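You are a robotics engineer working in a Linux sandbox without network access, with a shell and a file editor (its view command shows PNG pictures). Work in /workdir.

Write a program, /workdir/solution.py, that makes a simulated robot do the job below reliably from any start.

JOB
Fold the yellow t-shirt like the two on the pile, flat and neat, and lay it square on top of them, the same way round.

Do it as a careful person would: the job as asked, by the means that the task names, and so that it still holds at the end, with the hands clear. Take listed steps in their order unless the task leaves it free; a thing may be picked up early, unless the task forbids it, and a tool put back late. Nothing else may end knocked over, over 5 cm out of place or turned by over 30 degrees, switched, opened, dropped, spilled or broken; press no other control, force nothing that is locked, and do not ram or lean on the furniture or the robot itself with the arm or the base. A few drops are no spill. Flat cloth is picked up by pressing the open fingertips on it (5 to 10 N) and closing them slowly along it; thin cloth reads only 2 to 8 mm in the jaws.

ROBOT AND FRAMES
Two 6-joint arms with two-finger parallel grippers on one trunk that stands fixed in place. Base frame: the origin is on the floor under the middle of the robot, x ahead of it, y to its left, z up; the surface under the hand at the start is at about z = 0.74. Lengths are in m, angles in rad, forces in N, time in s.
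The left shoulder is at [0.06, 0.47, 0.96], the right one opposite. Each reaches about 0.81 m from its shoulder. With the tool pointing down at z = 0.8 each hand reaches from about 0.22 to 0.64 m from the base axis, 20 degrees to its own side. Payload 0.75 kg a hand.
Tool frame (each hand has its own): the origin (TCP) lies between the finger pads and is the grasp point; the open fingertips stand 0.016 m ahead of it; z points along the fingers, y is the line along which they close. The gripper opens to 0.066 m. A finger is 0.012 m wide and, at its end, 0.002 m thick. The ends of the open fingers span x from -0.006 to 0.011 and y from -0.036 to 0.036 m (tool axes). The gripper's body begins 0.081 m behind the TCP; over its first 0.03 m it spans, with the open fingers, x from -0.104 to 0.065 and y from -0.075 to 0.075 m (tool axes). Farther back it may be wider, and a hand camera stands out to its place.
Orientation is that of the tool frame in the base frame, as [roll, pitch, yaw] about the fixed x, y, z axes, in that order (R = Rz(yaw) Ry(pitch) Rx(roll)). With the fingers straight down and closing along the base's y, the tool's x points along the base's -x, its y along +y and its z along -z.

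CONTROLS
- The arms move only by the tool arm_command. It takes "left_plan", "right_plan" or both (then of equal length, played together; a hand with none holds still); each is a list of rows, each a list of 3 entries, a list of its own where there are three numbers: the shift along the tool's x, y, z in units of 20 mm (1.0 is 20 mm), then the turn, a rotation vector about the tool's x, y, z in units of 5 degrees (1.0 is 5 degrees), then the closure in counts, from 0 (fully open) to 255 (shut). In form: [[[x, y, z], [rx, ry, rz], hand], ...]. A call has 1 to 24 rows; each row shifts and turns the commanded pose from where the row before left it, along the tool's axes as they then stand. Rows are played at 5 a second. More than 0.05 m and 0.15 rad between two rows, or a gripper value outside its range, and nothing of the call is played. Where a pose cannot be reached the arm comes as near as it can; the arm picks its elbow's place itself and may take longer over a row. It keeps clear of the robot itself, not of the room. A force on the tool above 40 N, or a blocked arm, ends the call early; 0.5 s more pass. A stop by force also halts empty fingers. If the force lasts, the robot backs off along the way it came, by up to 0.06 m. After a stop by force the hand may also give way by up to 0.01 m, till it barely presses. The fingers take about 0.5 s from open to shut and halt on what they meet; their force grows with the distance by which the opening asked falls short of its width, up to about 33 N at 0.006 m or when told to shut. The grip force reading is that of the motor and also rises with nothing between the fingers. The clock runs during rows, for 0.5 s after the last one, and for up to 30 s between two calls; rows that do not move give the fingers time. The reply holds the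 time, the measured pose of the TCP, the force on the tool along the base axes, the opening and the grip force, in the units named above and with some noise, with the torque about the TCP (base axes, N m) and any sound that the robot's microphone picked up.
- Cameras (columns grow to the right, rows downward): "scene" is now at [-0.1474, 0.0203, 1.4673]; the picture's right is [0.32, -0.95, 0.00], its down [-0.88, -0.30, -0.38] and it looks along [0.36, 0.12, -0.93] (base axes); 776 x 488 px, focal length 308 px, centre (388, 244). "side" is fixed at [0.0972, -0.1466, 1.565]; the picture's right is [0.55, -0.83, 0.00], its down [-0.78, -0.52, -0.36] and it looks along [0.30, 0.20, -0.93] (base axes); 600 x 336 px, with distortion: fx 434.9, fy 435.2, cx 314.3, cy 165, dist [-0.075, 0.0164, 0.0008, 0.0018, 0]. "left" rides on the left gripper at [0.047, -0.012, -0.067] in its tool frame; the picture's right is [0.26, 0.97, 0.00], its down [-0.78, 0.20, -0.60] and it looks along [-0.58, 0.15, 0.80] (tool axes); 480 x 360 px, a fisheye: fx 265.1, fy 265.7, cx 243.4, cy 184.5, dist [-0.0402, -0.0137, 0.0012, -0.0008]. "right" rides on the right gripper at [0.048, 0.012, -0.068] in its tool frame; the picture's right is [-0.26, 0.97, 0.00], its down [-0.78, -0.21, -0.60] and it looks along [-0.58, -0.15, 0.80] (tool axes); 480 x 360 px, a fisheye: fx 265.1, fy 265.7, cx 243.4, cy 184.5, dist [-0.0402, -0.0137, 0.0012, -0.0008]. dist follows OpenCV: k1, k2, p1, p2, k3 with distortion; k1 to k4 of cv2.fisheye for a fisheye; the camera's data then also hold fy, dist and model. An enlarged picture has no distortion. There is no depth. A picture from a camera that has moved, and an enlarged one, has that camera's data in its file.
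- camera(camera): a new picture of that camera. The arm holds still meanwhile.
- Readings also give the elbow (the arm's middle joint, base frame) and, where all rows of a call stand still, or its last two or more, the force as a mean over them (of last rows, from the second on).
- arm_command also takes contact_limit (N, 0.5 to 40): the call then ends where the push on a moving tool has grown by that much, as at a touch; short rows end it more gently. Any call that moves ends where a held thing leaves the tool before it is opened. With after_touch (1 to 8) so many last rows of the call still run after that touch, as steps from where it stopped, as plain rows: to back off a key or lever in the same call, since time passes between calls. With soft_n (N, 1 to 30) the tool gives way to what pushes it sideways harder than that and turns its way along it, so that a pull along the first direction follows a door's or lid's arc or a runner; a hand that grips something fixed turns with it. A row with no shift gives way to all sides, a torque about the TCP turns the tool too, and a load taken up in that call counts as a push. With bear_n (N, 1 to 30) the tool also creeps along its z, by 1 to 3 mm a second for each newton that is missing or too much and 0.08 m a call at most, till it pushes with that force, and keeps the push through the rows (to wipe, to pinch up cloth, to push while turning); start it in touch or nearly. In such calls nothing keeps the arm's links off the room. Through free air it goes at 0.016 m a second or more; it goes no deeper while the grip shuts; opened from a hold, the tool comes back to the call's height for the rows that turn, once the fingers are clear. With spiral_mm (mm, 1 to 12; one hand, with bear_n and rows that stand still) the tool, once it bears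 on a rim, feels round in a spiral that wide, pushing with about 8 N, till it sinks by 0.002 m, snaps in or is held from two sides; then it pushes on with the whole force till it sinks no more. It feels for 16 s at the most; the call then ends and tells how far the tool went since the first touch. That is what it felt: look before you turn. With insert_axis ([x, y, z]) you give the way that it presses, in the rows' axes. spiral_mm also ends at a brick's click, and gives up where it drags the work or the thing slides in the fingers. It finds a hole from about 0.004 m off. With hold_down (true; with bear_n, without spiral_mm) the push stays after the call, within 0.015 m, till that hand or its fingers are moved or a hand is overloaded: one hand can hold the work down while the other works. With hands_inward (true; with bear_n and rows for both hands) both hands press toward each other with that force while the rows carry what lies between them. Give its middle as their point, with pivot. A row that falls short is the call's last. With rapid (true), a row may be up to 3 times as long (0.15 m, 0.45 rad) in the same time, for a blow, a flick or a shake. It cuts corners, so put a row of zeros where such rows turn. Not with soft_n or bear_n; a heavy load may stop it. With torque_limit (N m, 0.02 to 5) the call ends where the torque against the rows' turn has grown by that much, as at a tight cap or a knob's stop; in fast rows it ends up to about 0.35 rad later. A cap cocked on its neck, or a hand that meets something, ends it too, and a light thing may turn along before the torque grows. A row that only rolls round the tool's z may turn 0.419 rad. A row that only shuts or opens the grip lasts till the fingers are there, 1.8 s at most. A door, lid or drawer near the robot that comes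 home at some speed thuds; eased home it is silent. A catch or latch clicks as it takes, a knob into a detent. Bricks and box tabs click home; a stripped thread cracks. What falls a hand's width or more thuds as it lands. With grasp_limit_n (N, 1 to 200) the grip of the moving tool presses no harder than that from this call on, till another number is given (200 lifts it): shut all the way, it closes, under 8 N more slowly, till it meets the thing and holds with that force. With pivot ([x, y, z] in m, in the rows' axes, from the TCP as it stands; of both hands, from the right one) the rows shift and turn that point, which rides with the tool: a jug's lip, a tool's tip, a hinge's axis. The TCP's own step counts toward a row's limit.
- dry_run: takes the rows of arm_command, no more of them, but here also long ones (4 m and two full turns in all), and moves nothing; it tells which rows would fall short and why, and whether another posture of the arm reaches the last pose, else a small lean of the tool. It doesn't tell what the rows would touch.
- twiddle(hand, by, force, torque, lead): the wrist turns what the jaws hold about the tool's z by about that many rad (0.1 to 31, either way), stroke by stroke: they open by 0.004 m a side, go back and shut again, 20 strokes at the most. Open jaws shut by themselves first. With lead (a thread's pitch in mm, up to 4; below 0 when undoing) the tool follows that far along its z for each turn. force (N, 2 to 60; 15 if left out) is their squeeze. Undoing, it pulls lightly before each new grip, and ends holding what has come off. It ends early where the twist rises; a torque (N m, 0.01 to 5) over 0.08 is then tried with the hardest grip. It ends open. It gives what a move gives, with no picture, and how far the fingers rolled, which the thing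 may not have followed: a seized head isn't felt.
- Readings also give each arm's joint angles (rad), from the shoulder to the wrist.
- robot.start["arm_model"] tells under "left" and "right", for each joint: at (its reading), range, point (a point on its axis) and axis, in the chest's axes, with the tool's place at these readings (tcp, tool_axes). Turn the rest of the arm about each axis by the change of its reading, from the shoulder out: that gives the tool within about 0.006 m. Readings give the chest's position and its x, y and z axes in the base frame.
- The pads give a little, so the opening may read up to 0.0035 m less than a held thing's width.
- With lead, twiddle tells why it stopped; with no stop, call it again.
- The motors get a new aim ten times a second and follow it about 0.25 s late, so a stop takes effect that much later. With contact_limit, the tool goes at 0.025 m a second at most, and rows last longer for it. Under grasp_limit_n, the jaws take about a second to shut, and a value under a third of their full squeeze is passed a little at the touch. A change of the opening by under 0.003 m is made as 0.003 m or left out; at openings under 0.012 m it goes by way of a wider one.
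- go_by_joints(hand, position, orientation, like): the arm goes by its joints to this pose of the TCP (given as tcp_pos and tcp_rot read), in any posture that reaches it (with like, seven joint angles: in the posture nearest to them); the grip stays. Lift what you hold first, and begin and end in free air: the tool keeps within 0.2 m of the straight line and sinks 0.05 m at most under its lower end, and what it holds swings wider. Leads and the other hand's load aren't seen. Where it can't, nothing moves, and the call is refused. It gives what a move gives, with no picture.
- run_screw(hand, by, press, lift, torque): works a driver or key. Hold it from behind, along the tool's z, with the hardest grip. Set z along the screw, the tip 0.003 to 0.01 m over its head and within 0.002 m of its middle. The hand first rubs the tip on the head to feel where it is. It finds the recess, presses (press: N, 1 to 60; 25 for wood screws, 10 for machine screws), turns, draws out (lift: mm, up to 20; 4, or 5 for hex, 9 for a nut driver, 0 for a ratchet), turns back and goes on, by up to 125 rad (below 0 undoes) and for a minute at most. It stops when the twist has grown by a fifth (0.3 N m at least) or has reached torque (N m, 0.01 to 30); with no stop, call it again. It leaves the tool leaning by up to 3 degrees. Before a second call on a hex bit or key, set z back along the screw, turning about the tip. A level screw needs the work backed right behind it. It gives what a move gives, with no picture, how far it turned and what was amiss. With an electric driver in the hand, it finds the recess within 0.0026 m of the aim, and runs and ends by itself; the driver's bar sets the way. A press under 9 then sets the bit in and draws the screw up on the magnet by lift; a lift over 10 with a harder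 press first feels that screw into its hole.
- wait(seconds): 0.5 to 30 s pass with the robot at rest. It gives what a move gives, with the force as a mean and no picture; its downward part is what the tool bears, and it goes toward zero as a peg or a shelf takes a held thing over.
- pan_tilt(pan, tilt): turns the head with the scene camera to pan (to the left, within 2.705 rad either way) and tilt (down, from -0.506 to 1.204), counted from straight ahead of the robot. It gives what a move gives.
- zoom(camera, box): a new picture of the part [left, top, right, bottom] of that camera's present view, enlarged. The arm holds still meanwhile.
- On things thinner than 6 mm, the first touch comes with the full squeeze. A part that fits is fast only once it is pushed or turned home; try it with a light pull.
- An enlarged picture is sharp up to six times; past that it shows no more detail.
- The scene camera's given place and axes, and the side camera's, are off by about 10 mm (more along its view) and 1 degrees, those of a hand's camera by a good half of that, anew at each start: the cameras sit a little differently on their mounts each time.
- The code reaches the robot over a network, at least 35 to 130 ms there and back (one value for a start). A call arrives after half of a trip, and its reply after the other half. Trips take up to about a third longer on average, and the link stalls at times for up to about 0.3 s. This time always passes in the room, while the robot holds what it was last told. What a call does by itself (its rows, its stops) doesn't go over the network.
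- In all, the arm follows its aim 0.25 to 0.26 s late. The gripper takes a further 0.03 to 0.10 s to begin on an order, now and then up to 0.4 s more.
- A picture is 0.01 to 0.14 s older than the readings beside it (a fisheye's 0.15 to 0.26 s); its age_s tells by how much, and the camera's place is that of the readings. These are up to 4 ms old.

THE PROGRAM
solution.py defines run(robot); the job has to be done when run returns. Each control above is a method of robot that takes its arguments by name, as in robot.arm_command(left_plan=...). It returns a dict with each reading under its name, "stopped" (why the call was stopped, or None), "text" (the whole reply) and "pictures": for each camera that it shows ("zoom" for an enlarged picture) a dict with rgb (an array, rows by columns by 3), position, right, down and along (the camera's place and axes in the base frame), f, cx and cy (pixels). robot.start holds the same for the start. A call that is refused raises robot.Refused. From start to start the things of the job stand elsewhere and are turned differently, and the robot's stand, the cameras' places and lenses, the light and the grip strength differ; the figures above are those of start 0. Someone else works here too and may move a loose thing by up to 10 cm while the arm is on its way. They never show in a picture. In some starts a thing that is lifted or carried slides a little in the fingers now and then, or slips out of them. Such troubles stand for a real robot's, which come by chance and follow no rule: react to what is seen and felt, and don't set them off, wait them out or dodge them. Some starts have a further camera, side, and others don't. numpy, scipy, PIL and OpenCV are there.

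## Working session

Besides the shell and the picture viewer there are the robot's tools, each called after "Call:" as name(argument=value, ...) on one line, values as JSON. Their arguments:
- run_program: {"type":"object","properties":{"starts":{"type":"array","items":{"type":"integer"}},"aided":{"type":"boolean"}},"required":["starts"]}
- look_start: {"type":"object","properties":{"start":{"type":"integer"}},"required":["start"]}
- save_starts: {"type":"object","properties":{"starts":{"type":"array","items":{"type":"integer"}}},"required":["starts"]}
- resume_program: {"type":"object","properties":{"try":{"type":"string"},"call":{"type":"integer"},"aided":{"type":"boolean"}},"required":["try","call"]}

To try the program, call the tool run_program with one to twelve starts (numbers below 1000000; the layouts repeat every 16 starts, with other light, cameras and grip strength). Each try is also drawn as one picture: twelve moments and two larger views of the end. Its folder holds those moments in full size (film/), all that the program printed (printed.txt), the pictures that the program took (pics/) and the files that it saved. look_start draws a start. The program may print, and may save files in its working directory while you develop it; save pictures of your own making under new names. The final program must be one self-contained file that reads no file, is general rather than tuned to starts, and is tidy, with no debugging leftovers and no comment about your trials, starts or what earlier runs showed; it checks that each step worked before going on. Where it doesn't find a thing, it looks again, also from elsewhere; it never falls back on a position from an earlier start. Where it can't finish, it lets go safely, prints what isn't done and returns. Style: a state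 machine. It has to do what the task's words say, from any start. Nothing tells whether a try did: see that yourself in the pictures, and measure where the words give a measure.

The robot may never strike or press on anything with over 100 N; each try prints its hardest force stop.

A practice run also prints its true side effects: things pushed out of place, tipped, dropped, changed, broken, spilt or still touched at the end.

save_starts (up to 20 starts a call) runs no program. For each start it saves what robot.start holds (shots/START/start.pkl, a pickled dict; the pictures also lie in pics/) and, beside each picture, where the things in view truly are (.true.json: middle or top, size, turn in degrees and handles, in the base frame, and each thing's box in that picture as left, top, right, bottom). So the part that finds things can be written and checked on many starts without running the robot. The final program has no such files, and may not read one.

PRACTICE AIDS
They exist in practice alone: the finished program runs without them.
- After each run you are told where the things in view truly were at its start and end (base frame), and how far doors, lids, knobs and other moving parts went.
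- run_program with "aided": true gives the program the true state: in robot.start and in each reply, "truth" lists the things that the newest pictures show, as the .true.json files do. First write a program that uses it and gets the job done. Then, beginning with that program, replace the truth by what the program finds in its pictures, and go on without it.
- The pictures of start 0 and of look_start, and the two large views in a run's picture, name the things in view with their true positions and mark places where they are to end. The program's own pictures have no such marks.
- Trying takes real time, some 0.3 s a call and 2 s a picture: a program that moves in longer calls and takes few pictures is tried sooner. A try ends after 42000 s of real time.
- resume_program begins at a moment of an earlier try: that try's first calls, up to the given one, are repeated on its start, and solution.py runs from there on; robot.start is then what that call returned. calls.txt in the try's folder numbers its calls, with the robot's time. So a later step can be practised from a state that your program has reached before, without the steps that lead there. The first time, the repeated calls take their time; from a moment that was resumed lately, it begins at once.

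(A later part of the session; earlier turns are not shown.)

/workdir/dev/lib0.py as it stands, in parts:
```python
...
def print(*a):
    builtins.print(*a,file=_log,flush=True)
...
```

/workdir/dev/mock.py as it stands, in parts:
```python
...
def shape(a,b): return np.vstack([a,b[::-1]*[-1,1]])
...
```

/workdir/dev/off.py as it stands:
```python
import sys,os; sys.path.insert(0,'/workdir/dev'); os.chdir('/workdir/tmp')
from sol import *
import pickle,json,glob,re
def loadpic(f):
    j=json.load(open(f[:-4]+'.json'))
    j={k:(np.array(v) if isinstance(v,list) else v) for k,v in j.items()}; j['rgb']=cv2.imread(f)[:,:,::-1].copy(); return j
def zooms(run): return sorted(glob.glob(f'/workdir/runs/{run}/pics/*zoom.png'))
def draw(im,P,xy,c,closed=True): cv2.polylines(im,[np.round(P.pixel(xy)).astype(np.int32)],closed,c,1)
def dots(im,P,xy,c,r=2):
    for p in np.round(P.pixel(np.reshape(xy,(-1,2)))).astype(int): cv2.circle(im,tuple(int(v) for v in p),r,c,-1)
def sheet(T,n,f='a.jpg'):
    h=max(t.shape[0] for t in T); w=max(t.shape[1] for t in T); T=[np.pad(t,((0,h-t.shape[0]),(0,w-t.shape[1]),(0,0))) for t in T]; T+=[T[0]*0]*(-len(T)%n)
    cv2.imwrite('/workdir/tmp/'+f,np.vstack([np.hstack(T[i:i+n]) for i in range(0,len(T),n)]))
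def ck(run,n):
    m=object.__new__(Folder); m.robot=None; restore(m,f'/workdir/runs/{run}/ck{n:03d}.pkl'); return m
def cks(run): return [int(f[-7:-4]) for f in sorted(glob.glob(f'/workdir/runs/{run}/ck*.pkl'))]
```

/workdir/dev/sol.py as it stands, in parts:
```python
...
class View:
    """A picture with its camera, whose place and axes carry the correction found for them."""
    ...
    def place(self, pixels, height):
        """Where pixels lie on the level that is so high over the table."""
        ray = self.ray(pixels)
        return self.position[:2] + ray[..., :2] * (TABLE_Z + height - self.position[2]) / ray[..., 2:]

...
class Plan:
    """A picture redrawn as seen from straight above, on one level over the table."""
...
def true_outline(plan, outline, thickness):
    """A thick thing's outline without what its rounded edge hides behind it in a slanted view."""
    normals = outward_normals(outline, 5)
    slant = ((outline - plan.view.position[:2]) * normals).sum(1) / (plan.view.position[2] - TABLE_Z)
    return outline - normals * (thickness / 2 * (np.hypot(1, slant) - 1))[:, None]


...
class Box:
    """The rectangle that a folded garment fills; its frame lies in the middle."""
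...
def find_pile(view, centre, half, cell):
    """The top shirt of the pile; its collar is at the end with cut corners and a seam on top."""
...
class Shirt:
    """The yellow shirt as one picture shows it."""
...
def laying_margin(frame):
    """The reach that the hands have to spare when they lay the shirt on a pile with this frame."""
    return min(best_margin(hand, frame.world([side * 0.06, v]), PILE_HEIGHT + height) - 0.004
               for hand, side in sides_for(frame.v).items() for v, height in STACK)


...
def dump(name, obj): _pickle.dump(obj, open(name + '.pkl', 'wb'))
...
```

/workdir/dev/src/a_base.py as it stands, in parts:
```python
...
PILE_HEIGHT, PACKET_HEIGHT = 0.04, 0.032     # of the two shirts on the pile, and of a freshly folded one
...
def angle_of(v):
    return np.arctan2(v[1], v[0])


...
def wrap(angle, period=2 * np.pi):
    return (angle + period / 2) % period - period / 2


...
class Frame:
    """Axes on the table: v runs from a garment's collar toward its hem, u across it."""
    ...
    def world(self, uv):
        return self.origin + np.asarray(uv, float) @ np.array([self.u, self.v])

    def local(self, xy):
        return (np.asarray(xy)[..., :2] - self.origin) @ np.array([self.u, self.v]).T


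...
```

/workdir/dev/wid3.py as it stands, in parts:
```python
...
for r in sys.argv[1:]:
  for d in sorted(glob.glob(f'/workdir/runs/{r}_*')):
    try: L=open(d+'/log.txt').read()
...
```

```bash
cd /workdir/dev; cat x_par.py; cat build.py; cat mock.py | head -80; ls ../runs/097_start365/film ../runs/097_start365/pics | head -60
```

```text
"""build.py final | dev [extra.py]  -> solution.py ;  lib -> dev/sol.py"""
import sys,glob,re
mode=sys.argv[1]
parts=[open(f).read() for f in sorted(glob.glob('/workdir/dev/src/[a-y]*.py'))]
src='\n\n'.join(parts)
if mode=='final':
    src=''.join(l for l in src.splitlines(True) if not l.rstrip().endswith('#D'))
else:
    src+='\n\n'+open('/workdir/dev/src/z_debug.py').read()
    for f in sys.argv[2:]: src+='\n\n'+open(f).read()
compile(src,'solution.py','exec')
open('/workdir/dev/sol.py' if mode=='lib' else '/workdir/solution.py','w').write(src)
"""kinematic mock: checks row limits, reach and python errors; the shirt is a polygon set by state"""
import sys; sys.path.insert(0,'/workdir/dev')
from off import *
import sol
HALF=np.array([(.025,.004),(.046,0),(.056,.011),(.14,.048),(.215,.1),(.18,.165),(.145,.165),(.145,.385)]); FOLD=np.array([(.025,.009),(.046,0),(.056,.013),(.07,.03),(.075,.385)])
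CORN=np.vstack([HALF[:-1],[(.085,.385)]]); MIRROR=int(os.environ.get('MIRROR',0))
def shape(a,b): return np.vstack([a,b[::-1]*[-1,1]])
UPS=np.array([(.025,.009),(.046,0),(.056,.013),(.13,.035),(.215,.04),(.19,.11),(.145,.11),(.145,.31)])
CAM=dict(position=np.array([-.119,0,1.493]),right=np.array([0,-1.,0]),down=np.array([-.7513,0,-.66]),along=np.array([.66,0,-.7513]),f=308.,cx=388.,cy=244.)
class Mock:
    class Refused(Exception): pass
    def __init__(s,n):
        s.table,s.pile,s.poly=pickle.load(open('layouts.pkl','rb'))[n]; s.h=.004; s.print=None; s.t=0
        s.p={h:np.array([.33,y,1.02]) for h,y in zip(HANDS,(.11,-.15))}; s.R={h:tool_rotation(0) for h in HANDS}; s.o={h:.066 for h in HANDS}; s.start=s.reply(); s.worst=1; s.gap=1; s.hit={}
    def reply(s,**k):
        r=dict(stopped=None,text='',time_s=round(s.t,1),**k)
        for h in HANDS: r.update({h+'_joint angles':[0]*7,h+'_tcp_pos':s.p[h].copy(),h+'_tcp_rot':s.R[h].as_euler('xyz'),h+'_opening':max(s.o[h],.003),h+'_ft_force':[0,0,0],h+'_ft_torque':[0,0,0]})
        return r
    def pan_tilt(s,**k): return s.reply()
    def go_by_joints(s,**k): return s.reply()
    def wait(s,seconds): return s.reply()
    def arm_command(s,**k):
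        plans={h:k[h+'_plan'] for h in HANDS if h+'_plan' in k}; n=len(list(plans.values())[0]); assert n<=24 and all(len(p)==n for p in plans.values()); s.t+=.2*n+.6; m=3 if k.get('rapid') else 1
        for i in range(n):
            for h,p in plans.items():
                d,w,g=p[i]; assert np.linalg.norm(d)*.02<=.05*m and np.linalg.norm(w)*np.radians(5)<=.15*m and 0<=g<=255,(d,w,g)
                s.p[h]=s.p[h]+s.R[h].apply(d)*.02; s.R[h]=s.R[h]*Rotation.from_rotvec(np.array(w)*np.radians(5)); s.o[h]=.066*(1-g/255)
                s.worst=min(s.worst,reach_margin(h,s.tip(h),s.R[h]))
                H=hand_points(s.tip(h),s.R[h]); box=Box(s.pile,[1,0]).corners()
                for name,d in(('deck',np.minimum(DECK_X-H[:,0],DECK_Z-H[:,2]).max()),('table',(TABLE_Z-H[:,2]).max()),('pile',np.minimum(depth_in(box,H),TABLE_Z+.045-H[:,2]).max())):
                    if d>0: s.hit[name,s.state,h]=round(max(s.hit.get((name,s.state,h),0),d),3)
            g=hands_gap(*[(s.tip(h),s.R[h]) for h in HANDS]); s.gap=min(s.gap,g)
            if g<0: s.hit['gap',s.state]=round(max(s.hit.get(('gap',s.state),0),-g),3)
        return s.reply()
    def tip(s,h): return s.p[h]+s.R[h].apply(FINGERTIP)
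    def render(s,c):
        c=dict(c,rgb=np.full((488,776,3),(70,50,45),np.uint8)); v=View(c)
        def fill(P,col): cv2.fillPoly(c['rgb'],[np.round(v.pixel(P)*16).astype(np.int32)],col,cv2.LINE_AA,4)
        fill([at(p,0) for p in s.table],(200,155,110)); fill([at(p,.03) for p in s.pile],(90,125,175)); B=Box(s.pile,[-1,0]).frame; fill([at(B.world([.04*np.cos(a),-.085+.04*np.sin(a)]),.03) for a in np.linspace(0,np.pi,9)],(70,100,150)); fill([at(p,s.h) for p in s.poly],(215,180,55))
        if s.print is not None: fill([at(s.print+.02*heading(a),s.h) for a in range(6)],(50,60,130))
        for h in HANDS:
            if s.o[h]<.001 and s.state=='survey': fill(s.tip(h)+s.R[h].apply([[0,0,0],[0,.04,-.07],[0,-.04,-.07]]),(40,40,40))
        return c
    def camera(s,camera): return s.reply(pictures={'scene':s.render(CAM)})
    def zoom(s,camera,box):
        k=min(776/(box[2]-box[0]),488/(box[3]-box[1])); return s.reply(pictures={'zoom':s.render(dict(CAM,f=308*k,cx=388+(388-(box[0]+box[2])/2)*k,cy=244+(244-(box[1]+box[3])/2)*k))})
def play(n):
    r=Mock(n); r.state=None; seq=[]
    def ck(m,state):
        prev,new=r.state,state.__name__; r.state=m.state_name=new; seq.append(new); log('STATE',new,r.t)
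        if new=='recover': raise KeyboardInterrupt
        if new=='tuck_sides': m.span=.35
        if new=='slide_shirt':
            d=sliding_shift(m.wanted,m.shirt.outline,m.table,m.pile); print('  slide',d)
            if d is not None:
                r.poly=r.poly+.9*d
                if r.print is not None: r.print=r.print+.9*d
        if prev=='lay_open':
            f=Frame(m.spot.world([0,.06]),-m.spot.v); H=HALF.copy(); H[-1,1]=.27
            r.poly=f.world(shape(H,H)); r.print=None if MIRROR else f.world([0,.08])
        if prev=='hang_by_hem': r.poly=m.spot.world(shape(HALF,HALF)); r.print=m.spot.world([0,.08])
        if prev=='stretch_crease': r.f=m.spot; r.poly=r.f.world(shape(FOLD,FOLD)); r.print=r.f.world([0,.08])
        if new=='fetch_pile': r.home=r.pile; r.pile=r.pile+fetching_shift(m.table,m.pile); print('  shift',fetching_shift(m.table,m.pile))
        if prev=='lay_on_table': r.poly=m.spot.world([(-.09,.1),(.09,.1),(.095,-.1),(-.095,-.1)]); r.h=.016; r.print=m.spot.origin
        if prev=='slide_packet': r.poly=m.spot.world([(-.09,.1),(.09,.1),(.095,-.1),(-.095,-.1)]); r.print=m.spot.origin
        if prev in('lay_on_pile','draw_on_pile'): B=Box(r.pile,[-1,0]).frame; r.poly=B.world([(-.09,.1),(.09,.1),(.095,-.1),(-.095,-.1)]); r.h=.05; r.print=r.pile.mean(0)
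    push=Folder.push_pile
    def pushing(m,goal):
        push(m,goal)
        if r.state=='return_pile': r.pile=r.poly=r.home; r.print=r.pile.mean(0)
    Folder.push_pile=pushing
    sol.checkpoint=ck; c=Counted(r)
    try: Folder(c).run()
    except KeyboardInterrupt: pass
    Folder.push_pile=push
    print(n,f't={r.t:.0f} reach {r.worst:.4f} gap {r.gap:.3f}',' '.join(x[:6] for x in seq[5:]),r.hit, np.round(getattr(r,'f',Frame([0,0],[1,0])).origin,2),np.round(getattr(r,'f',Frame([0,0],[1,0])).v,2))
if __name__=='__main__':
    sol.keep=lambda *a,**k:None
    for a in sys.argv[1:]:
        if '=' in a: k,v=a.split('='); setattr(sol,k,eval(v) if v[0] in 'TF0123456789.' else v)
../runs/097_start365/film:
00_0s.png
01_22s.png
02_39s.png
03_64s.png
04_83s.png
05_106s.png
06_130s.png
07_163s.png
08_196s.png
09_243s.png
10_288s.png
11_355s.png

../runs/097_start365/pics:
000_left.json
000_left.png
000_right.json
000_right.png
000_scene.json
000_scene.png
000_side.json
000_side.png
003_scene.json
003_scene.png
004_zoom.json
004_zoom.png
006_zoom.json
006_zoom.png
008_zoom.json
008_zoom.png
011_zoom.json
011_zoom.png
013_zoom.json
013_zoom.png
014_zoom.json
014_zoom.png
015_zoom.json
015_zoom.png
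018_zoom.json
018_zoom.png
040_zoom.json
040_zoom.png
041_zoom.json
041_zoom.png
042_zoom.json
042_zoom.png
045_zoom.json
045_zoom.png
078_zoom.json
078_zoom.png
079_zoom.json
079_zoom.png
080_zoom.json
080_zoom.png
082_zoom.json
082_zoom.png
116_zoom.json
116_zoom.png
117_zoom.json
```

View /workdir/runs/097_start365/film.png

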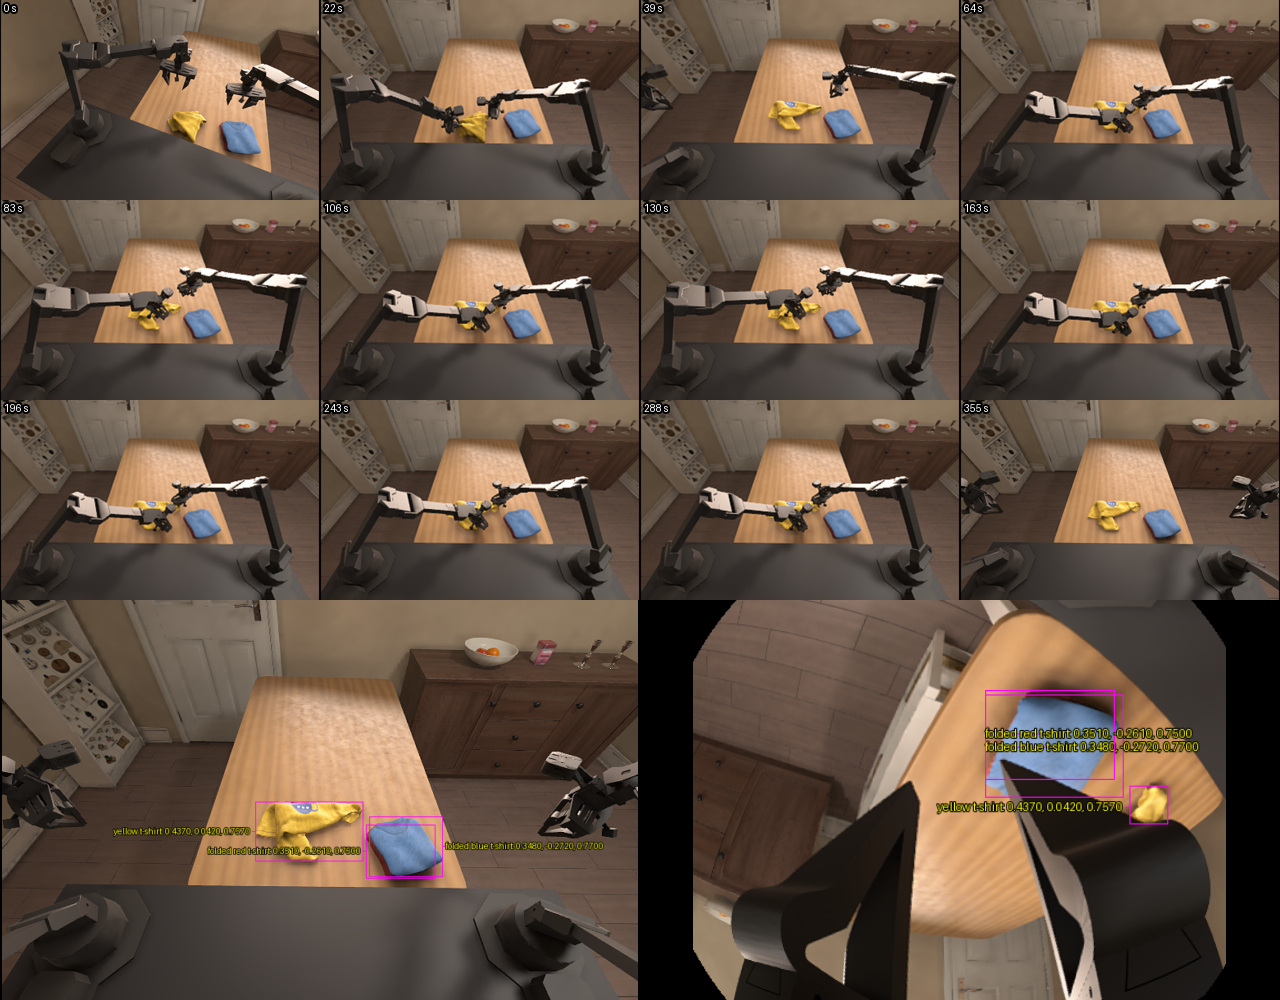

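```bash
cd /workdir/dev; cat > flare.py <<'E'
"""per packet: flare of each side, against the reach over the pile and the strip's shape"""
from off import *
rows=[]
for d in sorted(sum([glob.glob(f'/workdir/runs/{r}_*') for r in sys.argv[1:]],[])):
    run=d.split('/')[-1]; Z=zooms(run)
    if not Z or int(run.split('start')[1])%16==10: continue
    pile=packet=strip=None
    for a,b in zip(Z,Z[1:]):
        wide=View(loadpic(a))
        if wide.focal>700: continue
        nxt=[f for f in Z if f>a][:2]
        rough=find_pile(wide,[.5,0],.65,.003)
        if rough:
            for f in nxt:
                v=View(loadpic(f)); c=v.place(np.array(v.rgb.shape[1::-1])/2,.03)
                if v.focal>700 and np.linalg.norm(c-rough.frame.origin)<.06:
                    p=find_pile(v,rough.frame.origin,.17,.00125)
                    if p and p.size.prod()>.026: pile=p; packet=None
                elif v.focal>700:
                    try:
                        S=Shirt(Plan(v,c,.26,.00125,.008)); B=Box(S.outline,[-1,0])
                        if B.size[1]>.33 and B.size[0]<.21: strip=(S,B,f)
                    except Exception: pass
        elif pile and packet is None:
            h=PILE_HEIGHT+PACKET_HEIGHT/2
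            try: S=Shirt(Plan(View(loadpic(b)),pile.frame.origin,.16,.00125,h))
            except NotFound: continue
            if S.area>.02 and np.linalg.norm(S.centre-pile.frame.origin)<.06: packet=Box(true_outline(S.plan,S.outline,PACKET_HEIGHT),pile.frame.v); SS=S; pf=b
    if packet is None or strip is None: continue
    f=pile.frame; uv=f.local(packet.outline); pv=f.local(pile.outline)
    def edge(uv,side,lo,hi): m=(uv[:,1]>lo)&(uv[:,1]<hi); return (side*uv[m,0]).max()
    L=[edge(uv,-1,-.09,-.04),edge(uv,-1,.03,.07)]; R=[edge(uv,1,-.09,-.04),edge(uv,1,.03,.07)]
    S,B,sf=strip; F=Frame(B.frame.world([0,B.frame.local(B.outline)[:,1].min()]),B.frame.v); su=F.local(S.outline)
    se={s:[edge(su,s,a,b) for a,b in((.03,.07),(.17,.21),(.32,.36))] for s in(-1,1)}
    rows.append(dict(run=run,pile=f,half=pile.size[0]/2,L=L,R=R,strip=F,se=se,pf=pf,sf=sf,pr=F.local(S.print_centre),ppr=f.local(SS.print_centre),margin=laying_margin(f),w=B.size[0]))
    r=rows[-1]
    print(run,'pile',f.origin.round(2),f'turn {np.degrees(wrap(angle_of(f.v)-np.pi)):4.0f} strip turn {np.degrees(wrap(angle_of(F.v)-np.pi)):4.0f} margin {r["margin"]*1000:4.0f} w {r["w"]*1000:.0f}','L',(1000*np.array(L)).round(),'R',(1000*np.array(R)).round(),'sL',(1000*np.array(se[-1])).round(),'sR',(1000*np.array(se[1])).round(),'pr',round(1000*r['pr'][0]),round(1000*r['ppr'][0]),flush=True)
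pickle.dump(rows,open('flare_%s.pkl'%sys.argv[1],'wb'))
E
nproc; for r in 081 084 088 090 093 095 096 097; do python3 flare.py $r > ../tmp/fl_$r.txt 2>&1 & done; wait; cat ../tmp/fl_0*.txt
```

```text
2
081_start273 pile [ 0.43 -0.2 ] turn   20 strip turn   -2 margin   68 w 156 L [101.  85.] R [67. 71.] sL [77. 76. 78.] sR [79. 77. 78.] pr -23 -17
081_start274 pile [ 0.55 -0.17] turn   16 strip turn   -4 margin    8 w 153 L [94. 88.] R [87. 75.] sL [74. 73. 78.] sR [71. 73. 78.] pr -8 -1
081_start275 pile [ 0.35 -0.32] turn   11 strip turn   -4 margin   -8 w 142 L [109.  95.] R [69. 65.] sL [64. 70. 71.] sR [70. 70. 71.] pr -12 -20
081_start276 pile [ 0.41 -0.24] turn   -2 strip turn    2 margin    3 w 161 L [97. 80.] R [81. 86.] sL [76. 81. 81.] sR [80. 80. 81.] pr 7 6
081_start277 pile [ 0.41 -0.22] turn    7 strip turn   -4 margin   41 w 167 L [94. 90.] R [93. 82.] sL [84. 85. 74.] sR [85. 79. 81.] pr 2 10
081_start278 pile [ 0.4  -0.18] turn  -14 strip turn    0 margin   33 w 168 L [90. 83.] R [86. 84.] sL [76. 83. 85.] sR [85. 84. 84.] pr 0 -5
081_start279 pile [ 0.37 -0.21] turn    5 strip turn    2 margin   69 w 177 L [107.  95.] R [98. 93.] sL [94. 86. 80.] sR [87. 88. 76.] pr -20 -11
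081_start280 pile [ 0.39 -0.16] turn  -19 strip turn   -2 margin   46 w 150 L [88. 83.] R [86. 74.] sL [73. 73. 76.] sR [70. 74. 77.] pr 2 -11
081_start281 pile [ 0.38 -0.29] turn   12 strip turn   -2 margin   12 w 155 L [96. 91.] R [99. 79.] sL [72. 74. 79.] sR [76. 77. 79.] pr -9 -17
081_start283 pile [ 0.35 -0.22] turn   -9 strip turn   -3 margin   39 w 152 L [88. 85.] R [79. 78.] sL [73. 75. 76.] sR [76. 76. 75.] pr -7 -10
081_start284 pile [ 0.41 -0.21] turn   21 strip turn   -1 margin   73 w 153 L [98. 80.] R [90. 76.] sL [76. 77. 71.] sR [78. 74. 76.] pr -2 6
081_start285 pile [ 0.34 -0.29] turn   18 strip turn   -2 margin   21 w 152 L [89. 89.] R [96. 79.] sL [70. 74. 77.] sR [74. 75. 76.] pr -12 -11
084_start302 pile [ 0.42 -0.22] turn    9 strip turn   -0 margin   40 w 156 L [99. 88.] R [82. 75.] sL [74. 76. 79.] sR [76. 76. 80.] pr 1 -6
084_start303 pile [ 0.45 -0.13] turn    7 strip turn   -2 margin   85 w 161 L [90. 83.] R [89. 83.] sL [79. 80. 80.] sR [79. 80. 80.] pr 1 8
084_start304 pile [ 0.35 -0.25] turn   -8 strip turn   -2 margin   10 w 167 L [99. 84.] R [91. 84.] sL [84. 84. 81.] sR [86. 80. 75.] pr -1 10
084_start306 pile [ 0.51 -0.19] turn   16 strip turn   -3 margin   14 w 155 L [106.  93.] R [109.  84.] sL [74. 75. 79.] sR [74. 78. 78.] pr -5 -17
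084_start307 pile [ 0.3  -0.29] turn   10 strip turn   -4 margin   38 w 159 L [100.  92.] R [84. 76.] sL [79. 80. 73.] sR [81. 79. 75.] pr 1 4
084_start308 pile [ 0.41 -0.24] turn   -2 strip turn   -2 margin   -1 w 161 L [108.  92.] R [72. 80.] sL [78. 80. 74.] sR [78. 81. 79.] pr 4 -1
084_start309 pile [ 0.39 -0.22] turn    8 strip turn   -1 margin   56 w 161 L [89. 81.] R [95. 88.] sL [78. 82. 81.] sR [81. 78. 79.] pr -1 15
084_start310 pile [ 0.38 -0.19] turn  -14 strip turn   -1 margin   36 w 152 L [80. 79.] R [99. 86.] sL [72. 76. 76.] sR [77. 76. 73.] pr -7 -9
084_start311 pile [ 0.41 -0.21] turn    5 strip turn    4 margin   47 w 159 L [95. 85.] R [83. 79.] sL [78. 78. 75.] sR [71. 81. 76.] pr -7 2
084_start312 pile [ 0.42 -0.15] turn  -19 strip turn   -1 margin   36 w 164 L [97. 95.] R [96. 68.] sL [82. 77. 83.] sR [73. 78. 83.] pr 3 -8
084_start313 pile [ 0.4 -0.3] turn   12 strip turn   -2 margin  -12 w 167 L [86. 85.] R [101.  89.] sL [76. 84. 84.] sR [84. 83. 84.] pr 6 27
088_start315 pile [ 0.34 -0.21] turn   -9 strip turn   -4 margin   54 w 170 L [89. 88.] R [104.  90.] sL [86. 83. 80.] sR [86. 83. 79.] pr -12 -4
088_start316 pile [ 0.42 -0.21] turn   20 strip turn    2 margin   63 w 155 L [109.  87.] R [86. 78.] sL [74. 78. 69.] sR [79. 73. 74.] pr -7 7
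088_start317 pile [ 0.34 -0.24] turn   20 strip turn   -4 margin   63 w 159 L [112.  93.] R [76. 67.] sL [75. 78. 81.] sR [79. 78. 85.] pr -10 -16
088_start318 pile [ 0.45 -0.25] turn    8 strip turn    0 margin   -4 w 161 L [91. 83.] R [93. 78.] sL [72. 81. 79.] sR [76. 76. 82.] pr -5 1
088_start319 pile [ 0.45 -0.13] turn    7 strip turn    0 margin   85 w 152 L [88. 82.] R [84. 75.] sL [60. 68. 76.] sR [69. 75. 90.] pr -31 -46
088_start320 pile [ 0.35 -0.26] turn   -7 strip turn   -2 margin    9 w 167 L [104.  90.] R [107.  88.] sL [82. 85. 83.] sR [85. 82. 84.] pr 2 5
088_start321 pile [ 0.47 -0.22] turn   20 strip turn   -2 margin   32 w 159 L [113.  88.] R [78. 80.] sL [79. 78. 81.] sR [81. 74. 80.] pr 0 11
088_start322 pile [ 0.55 -0.18] turn   18 strip turn   -4 margin    4 w 155 L [98. 92.] R [82. 72.] sL [77. 76. 75.] sR [76. 77. 79.] pr 3 7
088_start323 pile [ 0.35 -0.28] turn   10 strip turn    1 margin   33 w 155 L [99. 93.] R [81. 77.] sL [79. 77. 75.] sR [77. 77. 73.] pr -6 -4
088_start324 pile [ 0.39 -0.24] turn   -1 strip turn    2 margin   15 w 157 L [104.  87.] R [82. 75.] sL [77. 80. 78.] sR [83. 76. 79.] pr 4 2
088_start325 pile [ 0.4  -0.21] turn    9 strip turn   -4 margin   59 w 158 L [92. 82.] R [90. 82.] sL [77. 80. 77.] sR [77. 79. 79.] pr -9 9
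090_start326 pile [ 0.4 -0.2] turn  -14 strip turn   -3 margin   19 w 169 L [95. 80.] R [92. 92.] sL [83. 85. 84.] sR [83. 83. 85.] pr 6 15
090_start327 pile [ 0.37 -0.24] turn    4 strip turn    0 margin   40 w 166 L [107. 100.] R [75. 72.] sL [85. 81. 78.] sR [83. 84. 82.] pr -17 -23
090_start328 pile [ 0.41 -0.17] turn  -19 strip turn    0 margin   24 w 144 L [88. 80.] R [87. 67.] sL [71. 73. 66.] sR [72. 73. 68.] pr -4 -15
090_start329 pile [ 0.38 -0.31] turn   12 strip turn    4 margin    0 w 147 L [ 97. 114.] R [61. 47.] sL [75. 71. 70.] sR [72. 74. 68.] pr -5 -26
090_start331 pile [ 0.36 -0.21] turn  -10 strip turn    0 margin   42 w 156 L [93. 93.] R [84. 80.] sL [75. 79. 76.] sR [79. 78. 75.] pr -4 -12
090_start332 pile [ 0.42 -0.22] turn   20 strip turn    0 margin   64 w 143 L [89. 80.] R [68. 59.] sL [68. 71. 67.] sR [74. 69. 71.] pr -9 -10
090_start333 pile [ 0.36 -0.27] turn   19 strip turn   -5 margin   30 w 157 L [97. 79.] R [81. 75.] sL [72. 76. 79.] sR [69. 70. 80.] pr -24 -14
090_start334 pile [ 0.45 -0.23] turn    8 strip turn   -2 margin   10 w 162 L [86. 85.] R [92. 81.] sL [77. 78. 82.] sR [78. 81. 81.] pr 5 15
090_start335 pile [ 0.43 -0.12] turn    7 strip turn    0 margin  105 w 166 L [96. 87.] R [85. 79.] sL [79. 84. 79.] sR [77. 83. 81.] pr -1 -4
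090_start337 pile [ 0.49 -0.21] turn   20 strip turn   -2 margin   29 w 156 L [74. 78.] R [84. 79.] sL [78. 77. 75.] sR [84. 75. 78.] pr -17 -2
093_start338 pile [ 0.51 -0.18] turn   16 strip turn   -2 margin   29 w 154 L [106.  93.] R [62. 72.] sL [75. 76. 72.] sR [77. 77. 74.] pr -3 -12
093_start339 pile [ 0.35 -0.32] turn   10 strip turn   -2 margin   -7 w 165 L [91. 88.] R [89. 89.] sL [76. 83. 82.] sR [83. 80. 83.] pr 4 19
093_start340 pile [ 0.39 -0.24] turn   -1 strip turn   -4 margin   17 w 161 L [88. 82.] R [80. 74.] sL [77. 80. 80.] sR [79. 78. 82.] pr 9 10
093_start341 pile [ 0.38 -0.18] turn   10 strip turn   -4 margin   93 w 145 L [81. 74.] R [91. 79.] sL [68. 71. 74.] sR [69. 71. 76.] pr -13 8
093_start342 pile [ 0.37 -0.17] turn  -13 strip turn   -4 margin   61 w 167 L [89. 78.] R [97. 90.] sL [81. 84. 84.] sR [83. 83. 82.] pr 7 14
093_start343 pile [ 0.38 -0.24] turn    5 strip turn    2 margin   40 w 169 L [103.  93.] R [91. 82.] sL [83. 82. 76.] sR [86. 85. 79.] pr -8 1
093_start344 pile [ 0.42 -0.15] turn  -18 strip turn   -2 margin   33 w 145 L [69. 72.] R [92. 93.] sL [68. 73. 71.] sR [71. 69. 75.] pr -5 6
093_start345 pile [ 0.37 -0.28] turn   14 strip turn   -2 margin   25 w 163 L [93. 83.] R [90. 85.] sL [79. 82. 82.] sR [81. 82. 83.] pr 5 17
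093_start347 pile [ 0.34 -0.22] turn   -9 strip turn   -4 margin   40 w 166 L [98. 78.] R [92. 93.] sL [81. 84. 79.] sR [84. 83. 83.] pr -2 7
093_start348 pile [ 0.39 -0.21] turn   20 strip turn    2 margin   78 w 146 L [100.  83.] R [83. 63.] sL [68. 74. 72.] sR [73. 70. 81.] pr -9 -13
093_start349 pile [ 0.33 -0.25] turn   20 strip turn   -3 margin   64 w 155 L [111.  89.] R [91. 85.] sL [74. 77. 79.] sR [71. 72. 80.] pr -22 -14
095_start17 pile [ 0.48 -0.21] turn   19 strip turn   -1 margin   32 w 153 L [69. 79.] R [112.  77.] sL [79. 73. 76.] sR [74. 77. 67.] pr -27 -15
095_start23 pile [ 0.4  -0.24] turn    5 strip turn    2 margin   28 w 159 L [110.  88.] R [92. 82.] sL [74. 80. 73.] sR [81. 77. 81.] pr -4 14
095_start33 pile [ 0.44 -0.21] turn   20 strip turn   -2 margin   56 w 163 L [82. 83.] R [78. 83.] sL [84. 79. 76.] sR [79. 82. 55.] pr -29 -10
095_start39 pile [ 0.38 -0.22] turn    5 strip turn    2 margin   55 w 168 L [103.  86.] R [92. 81.] sL [82. 84. 71.] sR [82. 85. 79.] pr -3 5
096_start350 pile [ 0.44 -0.22] turn    9 strip turn   -1 margin   29 w 150 L [93. 87.] R [84. 74.] sL [74. 75. 66.] sR [75. 69. 78.] pr -9 3
096_start351 pile [ 0.41 -0.14] turn    6 strip turn   -1 margin  104 w 144 L [97. 87.] R [79. 70.] sL [70. 70. 73.] sR [71. 72. 70.] pr -7 -14
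096_start352 pile [ 0.35 -0.22] turn   -7 strip turn   -4 margin   44 w 163 L [88. 87.] R [82. 77.] sL [77. 82. 83.] sR [80. 80. 89.] pr -3 -1
096_start353 pile [ 0.46 -0.19] turn   20 strip turn   -1 margin   57 w 142 L [90. 83.] R [85. 63.] sL [73. 69. 71.] sR [69. 72. 66.] pr -12 -5
096_start354 pile [ 0.53 -0.18] turn   17 strip turn   -0 margin   20 w 164 L [108.  95.] R [81. 74.] sL [82. 82. 80.] sR [83. 83. 80.] pr -4 -9
096_start355 pile [ 0.35 -0.31] turn   10 strip turn   -4 margin   -2 w 159 L [107.  96.] R [76. 76.] sL [73. 79. 80.] sR [82. 80. 76.] pr -3 3
096_start356 pile [ 0.41 -0.27] turn   -0 strip turn   -4 margin  -15 w 155 L [106.  91.] R [99. 82.] sL [78. 79. 75.] sR [77. 77. 77.] pr 3 -2
096_start357 pile [ 0.38 -0.23] turn    7 strip turn   -2 margin   52 w 166 L [81. 89.] R [94. 79.] sL [83. 83. 80.] sR [83. 77. 84.] pr 4 15
096_start358 pile [ 0.42 -0.2 ] turn  -14 strip turn   -5 margin   10 w 168 L [86. 77.] R [92. 86.] sL [82. 83. 85.] sR [79. 84. 81.] pr 3 9
096_start359 pile [ 0.37 -0.23] turn    5 strip turn    1 margin   52 w 158 L [86. 80.] R [84. 76.] sL [79. 76. 83.] sR [69. 69. 83.] pr -9 -2
096_start360 pile [ 0.44 -0.13] turn  -18 strip turn   -0 margin   42 w 161 L [93. 87.] R [87. 74.] sL [83. 76. 80.] sR [78. 80. 82.] pr 5 -2
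096_start361 pile [ 0.37 -0.29] turn   12 strip turn   -3 margin   15 w 151 L [90. 83.] R [84. 77.] sL [69. 74. 76.] sR [70. 72. 79.] pr 1 7
097_start363 pile [ 0.36 -0.22] turn   -9 strip turn   -3 margin   37 w 157 L [94. 85.] R [83. 77.] sL [73. 76. 81.] sR [74. 79. 78.] pr -1 2
097_start364 pile [ 0.41 -0.21] turn   20 strip turn    1 margin   71 w 145 L [83. 76.] R [83. 78.] sL [72. 73. 67.] sR [72. 67. 74.] pr -10 3
097_start366 pile [ 0.43 -0.25] turn    8 strip turn   -2 margin    7 w 161 L [92. 85.] R [82. 77.] sL [70. 78. 80.] sR [76. 80. 79.] pr 6 7
097_start367 pile [ 0.44 -0.14] turn    7 strip turn   -3 margin   82 w 162 L [90. 88.] R [93. 87.] sL [76. 79. 81.] sR [79. 78. 88.] pr -2 0
097_start368 pile [ 0.35 -0.26] turn   -7 strip turn   -2 margin    9 w 170 L [86. 87.] R [95. 92.] sL [80. 87. 82.] sR [86. 83. 81.] pr -6 -1
097_start369 pile [ 0.49 -0.2 ] turn   20 strip turn    2 margin   37 w 148 L [102.  78.] R [83. 71.] sL [74. 73. 74.] sR [75. 69. 75.] pr -15 -3
097_start370 pile [ 0.51 -0.16] turn   17 strip turn   -2 margin   45 w 157 L [110.  94.] R [73. 70.] sL [80. 78. 76.] sR [77. 78. 77.] pr 0 -11
097_start371 pile [ 0.34 -0.3 ] turn   11 strip turn   -4 margin   15 w 153 L [87. 87.] R [82. 78.] sL [71. 76. 77.] sR [72. 77. 74.] pr 6 12
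097_start372 pile [ 0.39 -0.26] turn   -0 strip turn    2 margin    5 w 168 L [110.  90.] R [82. 78.] sL [80. 85. 81.] sR [84. 80. 87.] pr 7 1
097_start373 pile [ 0.39 -0.23] turn    8 strip turn   -1 margin   45 w 152 L [82. 78.] R [104.  88.] sL [75. 77. 75.] sR [75. 73. 77.] pr -1 19
```

```bash
cd /workdir/dev; cat > flare2.py <<'E'
from off import *
R=sum([pickle.load(open(f,'rb')) for f in sorted(glob.glob('flare_*.pkl'))],[])
R=[r for r in R if abs(r['pr'][0])<.021 and r['run'] not in('090_start329',)]
turn=np.array([np.degrees(wrap(angle_of(r['pile'].v)-np.pi)) for r in R]); m=np.array([r['margin'] for r in R])*1e3; w=np.array([r['w'] for r in R])*1e3
x=np.array([r['pile'].origin[0] for r in R])*1e3; y=np.array([r['pile'].origin[1] for r in R])*1e3
L=np.array([r['L'] for r in R])*1e3; Rr=np.array([r['R'] for r in R])*1e3; half=np.array([r['half'] for r in R])*1e3; pr=np.array([r['pr'][0] for r in R])*1e3; ppr=np.array([r['ppr'][0] for r in R])*1e3
print(len(R),'half',half.mean(),half.std())
X=dict(turn=turn,margin=m,w=w,x=x,y=y)
def fit(name,t,keys):
    A=np.column_stack([np.ones(len(t))]+[X[k]-X[k].mean() for k in keys]); c,*_=np.linalg.lstsq(A,t,rcond=None); res=t-A@c; se=np.sqrt(np.diag(np.linalg.inv(A.T@A))*res.var())
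    print(f'{name:14s} mean {c[0]:6.1f} sd {t.std():.1f}->{res.std():.1f} ',' '.join(f'{k} {a:+.3f}({a/s:+.1f})' for k,a,s in zip(keys,c[1:],se[1:])))
for n,t in (('Lcollar',L[:,0]),('Rcollar',Rr[:,0]),('Lfold',L[:,1]),('Rfold',Rr[:,1]),('mid collar',(Rr[:,0]-L[:,0])/2),('mid fold',(Rr[:,1]-L[:,1])/2),('w collar',Rr[:,0]+L[:,0]),('w fold',Rr[:,1]+L[:,1]),('print shift',ppr-pr)):
    fit(n,t,['turn','margin','w','x','y']); fit('',t,['turn','w'])
print({k:round(v.mean(),1) for k,v in X.items()})
print('L over',np.sort(L[:,0]-half).round()[-15:],'R over',np.sort(Rr[:,0]-half).round()[-15:]); print('R under',np.sort(Rr.max(1)-half).round()[:10])
E
python3 flare2.py
```

```text
74 half 84.92178225273238 1.774508787194906
Lcollar        mean   95.0 sd 9.3->8.4  turn +0.762(+1.8) margin -0.283(-1.4) w +0.353(+2.7) x -0.133(-1.1) y +0.194(+1.2)
               mean   95.0 sd 9.3->8.5  turn +0.285(+3.2) w +0.356(+2.7)
Rcollar        mean   87.2 sd 8.9->8.2  turn -0.382(-0.9) margin +0.135(+0.7) w +0.325(+2.5) x +0.066(+0.6) y -0.100(-0.6)
               mean   87.2 sd 8.9->8.2  turn -0.141(-1.7) w +0.331(+2.6)
Lfold          mean   86.1 sd 5.8->5.0  turn +0.696(+2.8) margin -0.316(-2.5) w +0.259(+3.3) x -0.160(-2.2) y +0.221(+2.2)
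               mean   86.1 sd 5.8->5.3  turn +0.141(+2.6) w +0.265(+3.2)
Rfold          mean   79.0 sd 7.4->5.7  turn -0.535(-1.9) margin +0.203(+1.4) w +0.467(+5.2) x +0.110(+1.4) y -0.177(-1.6)
               mean   79.0 sd 7.4->5.8  turn -0.126(-2.1) w +0.497(+5.5)
mid collar     mean   -3.9 sd 7.4->6.8  turn -0.572(-1.7) margin +0.209(+1.2) w -0.014(-0.1) x +0.099(+1.0) y -0.147(-1.1)
               mean   -3.9 sd 7.4->6.9  turn -0.213(-3.0) w -0.013(-0.1)
mid fold       mean   -3.5 sd 5.2->4.6  turn -0.616(-2.7) margin +0.260(+2.3) w +0.104(+1.4) x +0.135(+2.0) y -0.199(-2.1)
               mean   -3.5 sd 5.2->4.8  turn -0.134(-2.7) w +0.116(+1.6)
w collar       mean  182.2 sd 10.8->9.4  turn +0.381(+0.8) margin -0.149(-0.6) w +0.678(+4.6) x -0.067(-0.5) y +0.094(+0.5)
               mean  182.2 sd 10.8->9.4  turn +0.144(+1.5) w +0.687(+4.7)
w fold         mean  165.1 sd 8.2->5.3  turn +0.161(+0.6) margin -0.113(-0.9) w +0.727(+8.7) x -0.051(-0.7) y +0.044(+0.4)
               mean  165.1 sd 8.2->5.6  turn +0.015(+0.3) w +0.762(+8.8)
print shift    mean    3.6 sd 8.7->7.5  turn -1.041(-2.8) margin +0.679(+3.7) w +0.195(+1.7) x +0.348(+3.3) y -0.539(-3.6)
               mean    3.6 sd 8.7->8.3  turn +0.236(+2.7) w +0.249(+2.0)
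{'turn': np.float64(4.5), 'margin': np.float64(35.2), 'w': np.float64(158.3), 'x': np.float64(404.2), 'y': np.float64(-219.9)}
L over [19. 20. 20. 22. 22. 22. 24. 24. 24. 24. 25. 25. 26. 28. 30.] R over [10. 10. 10. 10. 11. 11. 12. 13. 15. 15. 16. 19. 20. 21. 24.]
R under [-18. -16. -11. -10.  -9.  -8.  -7.  -6.  -6.  -6.]
```

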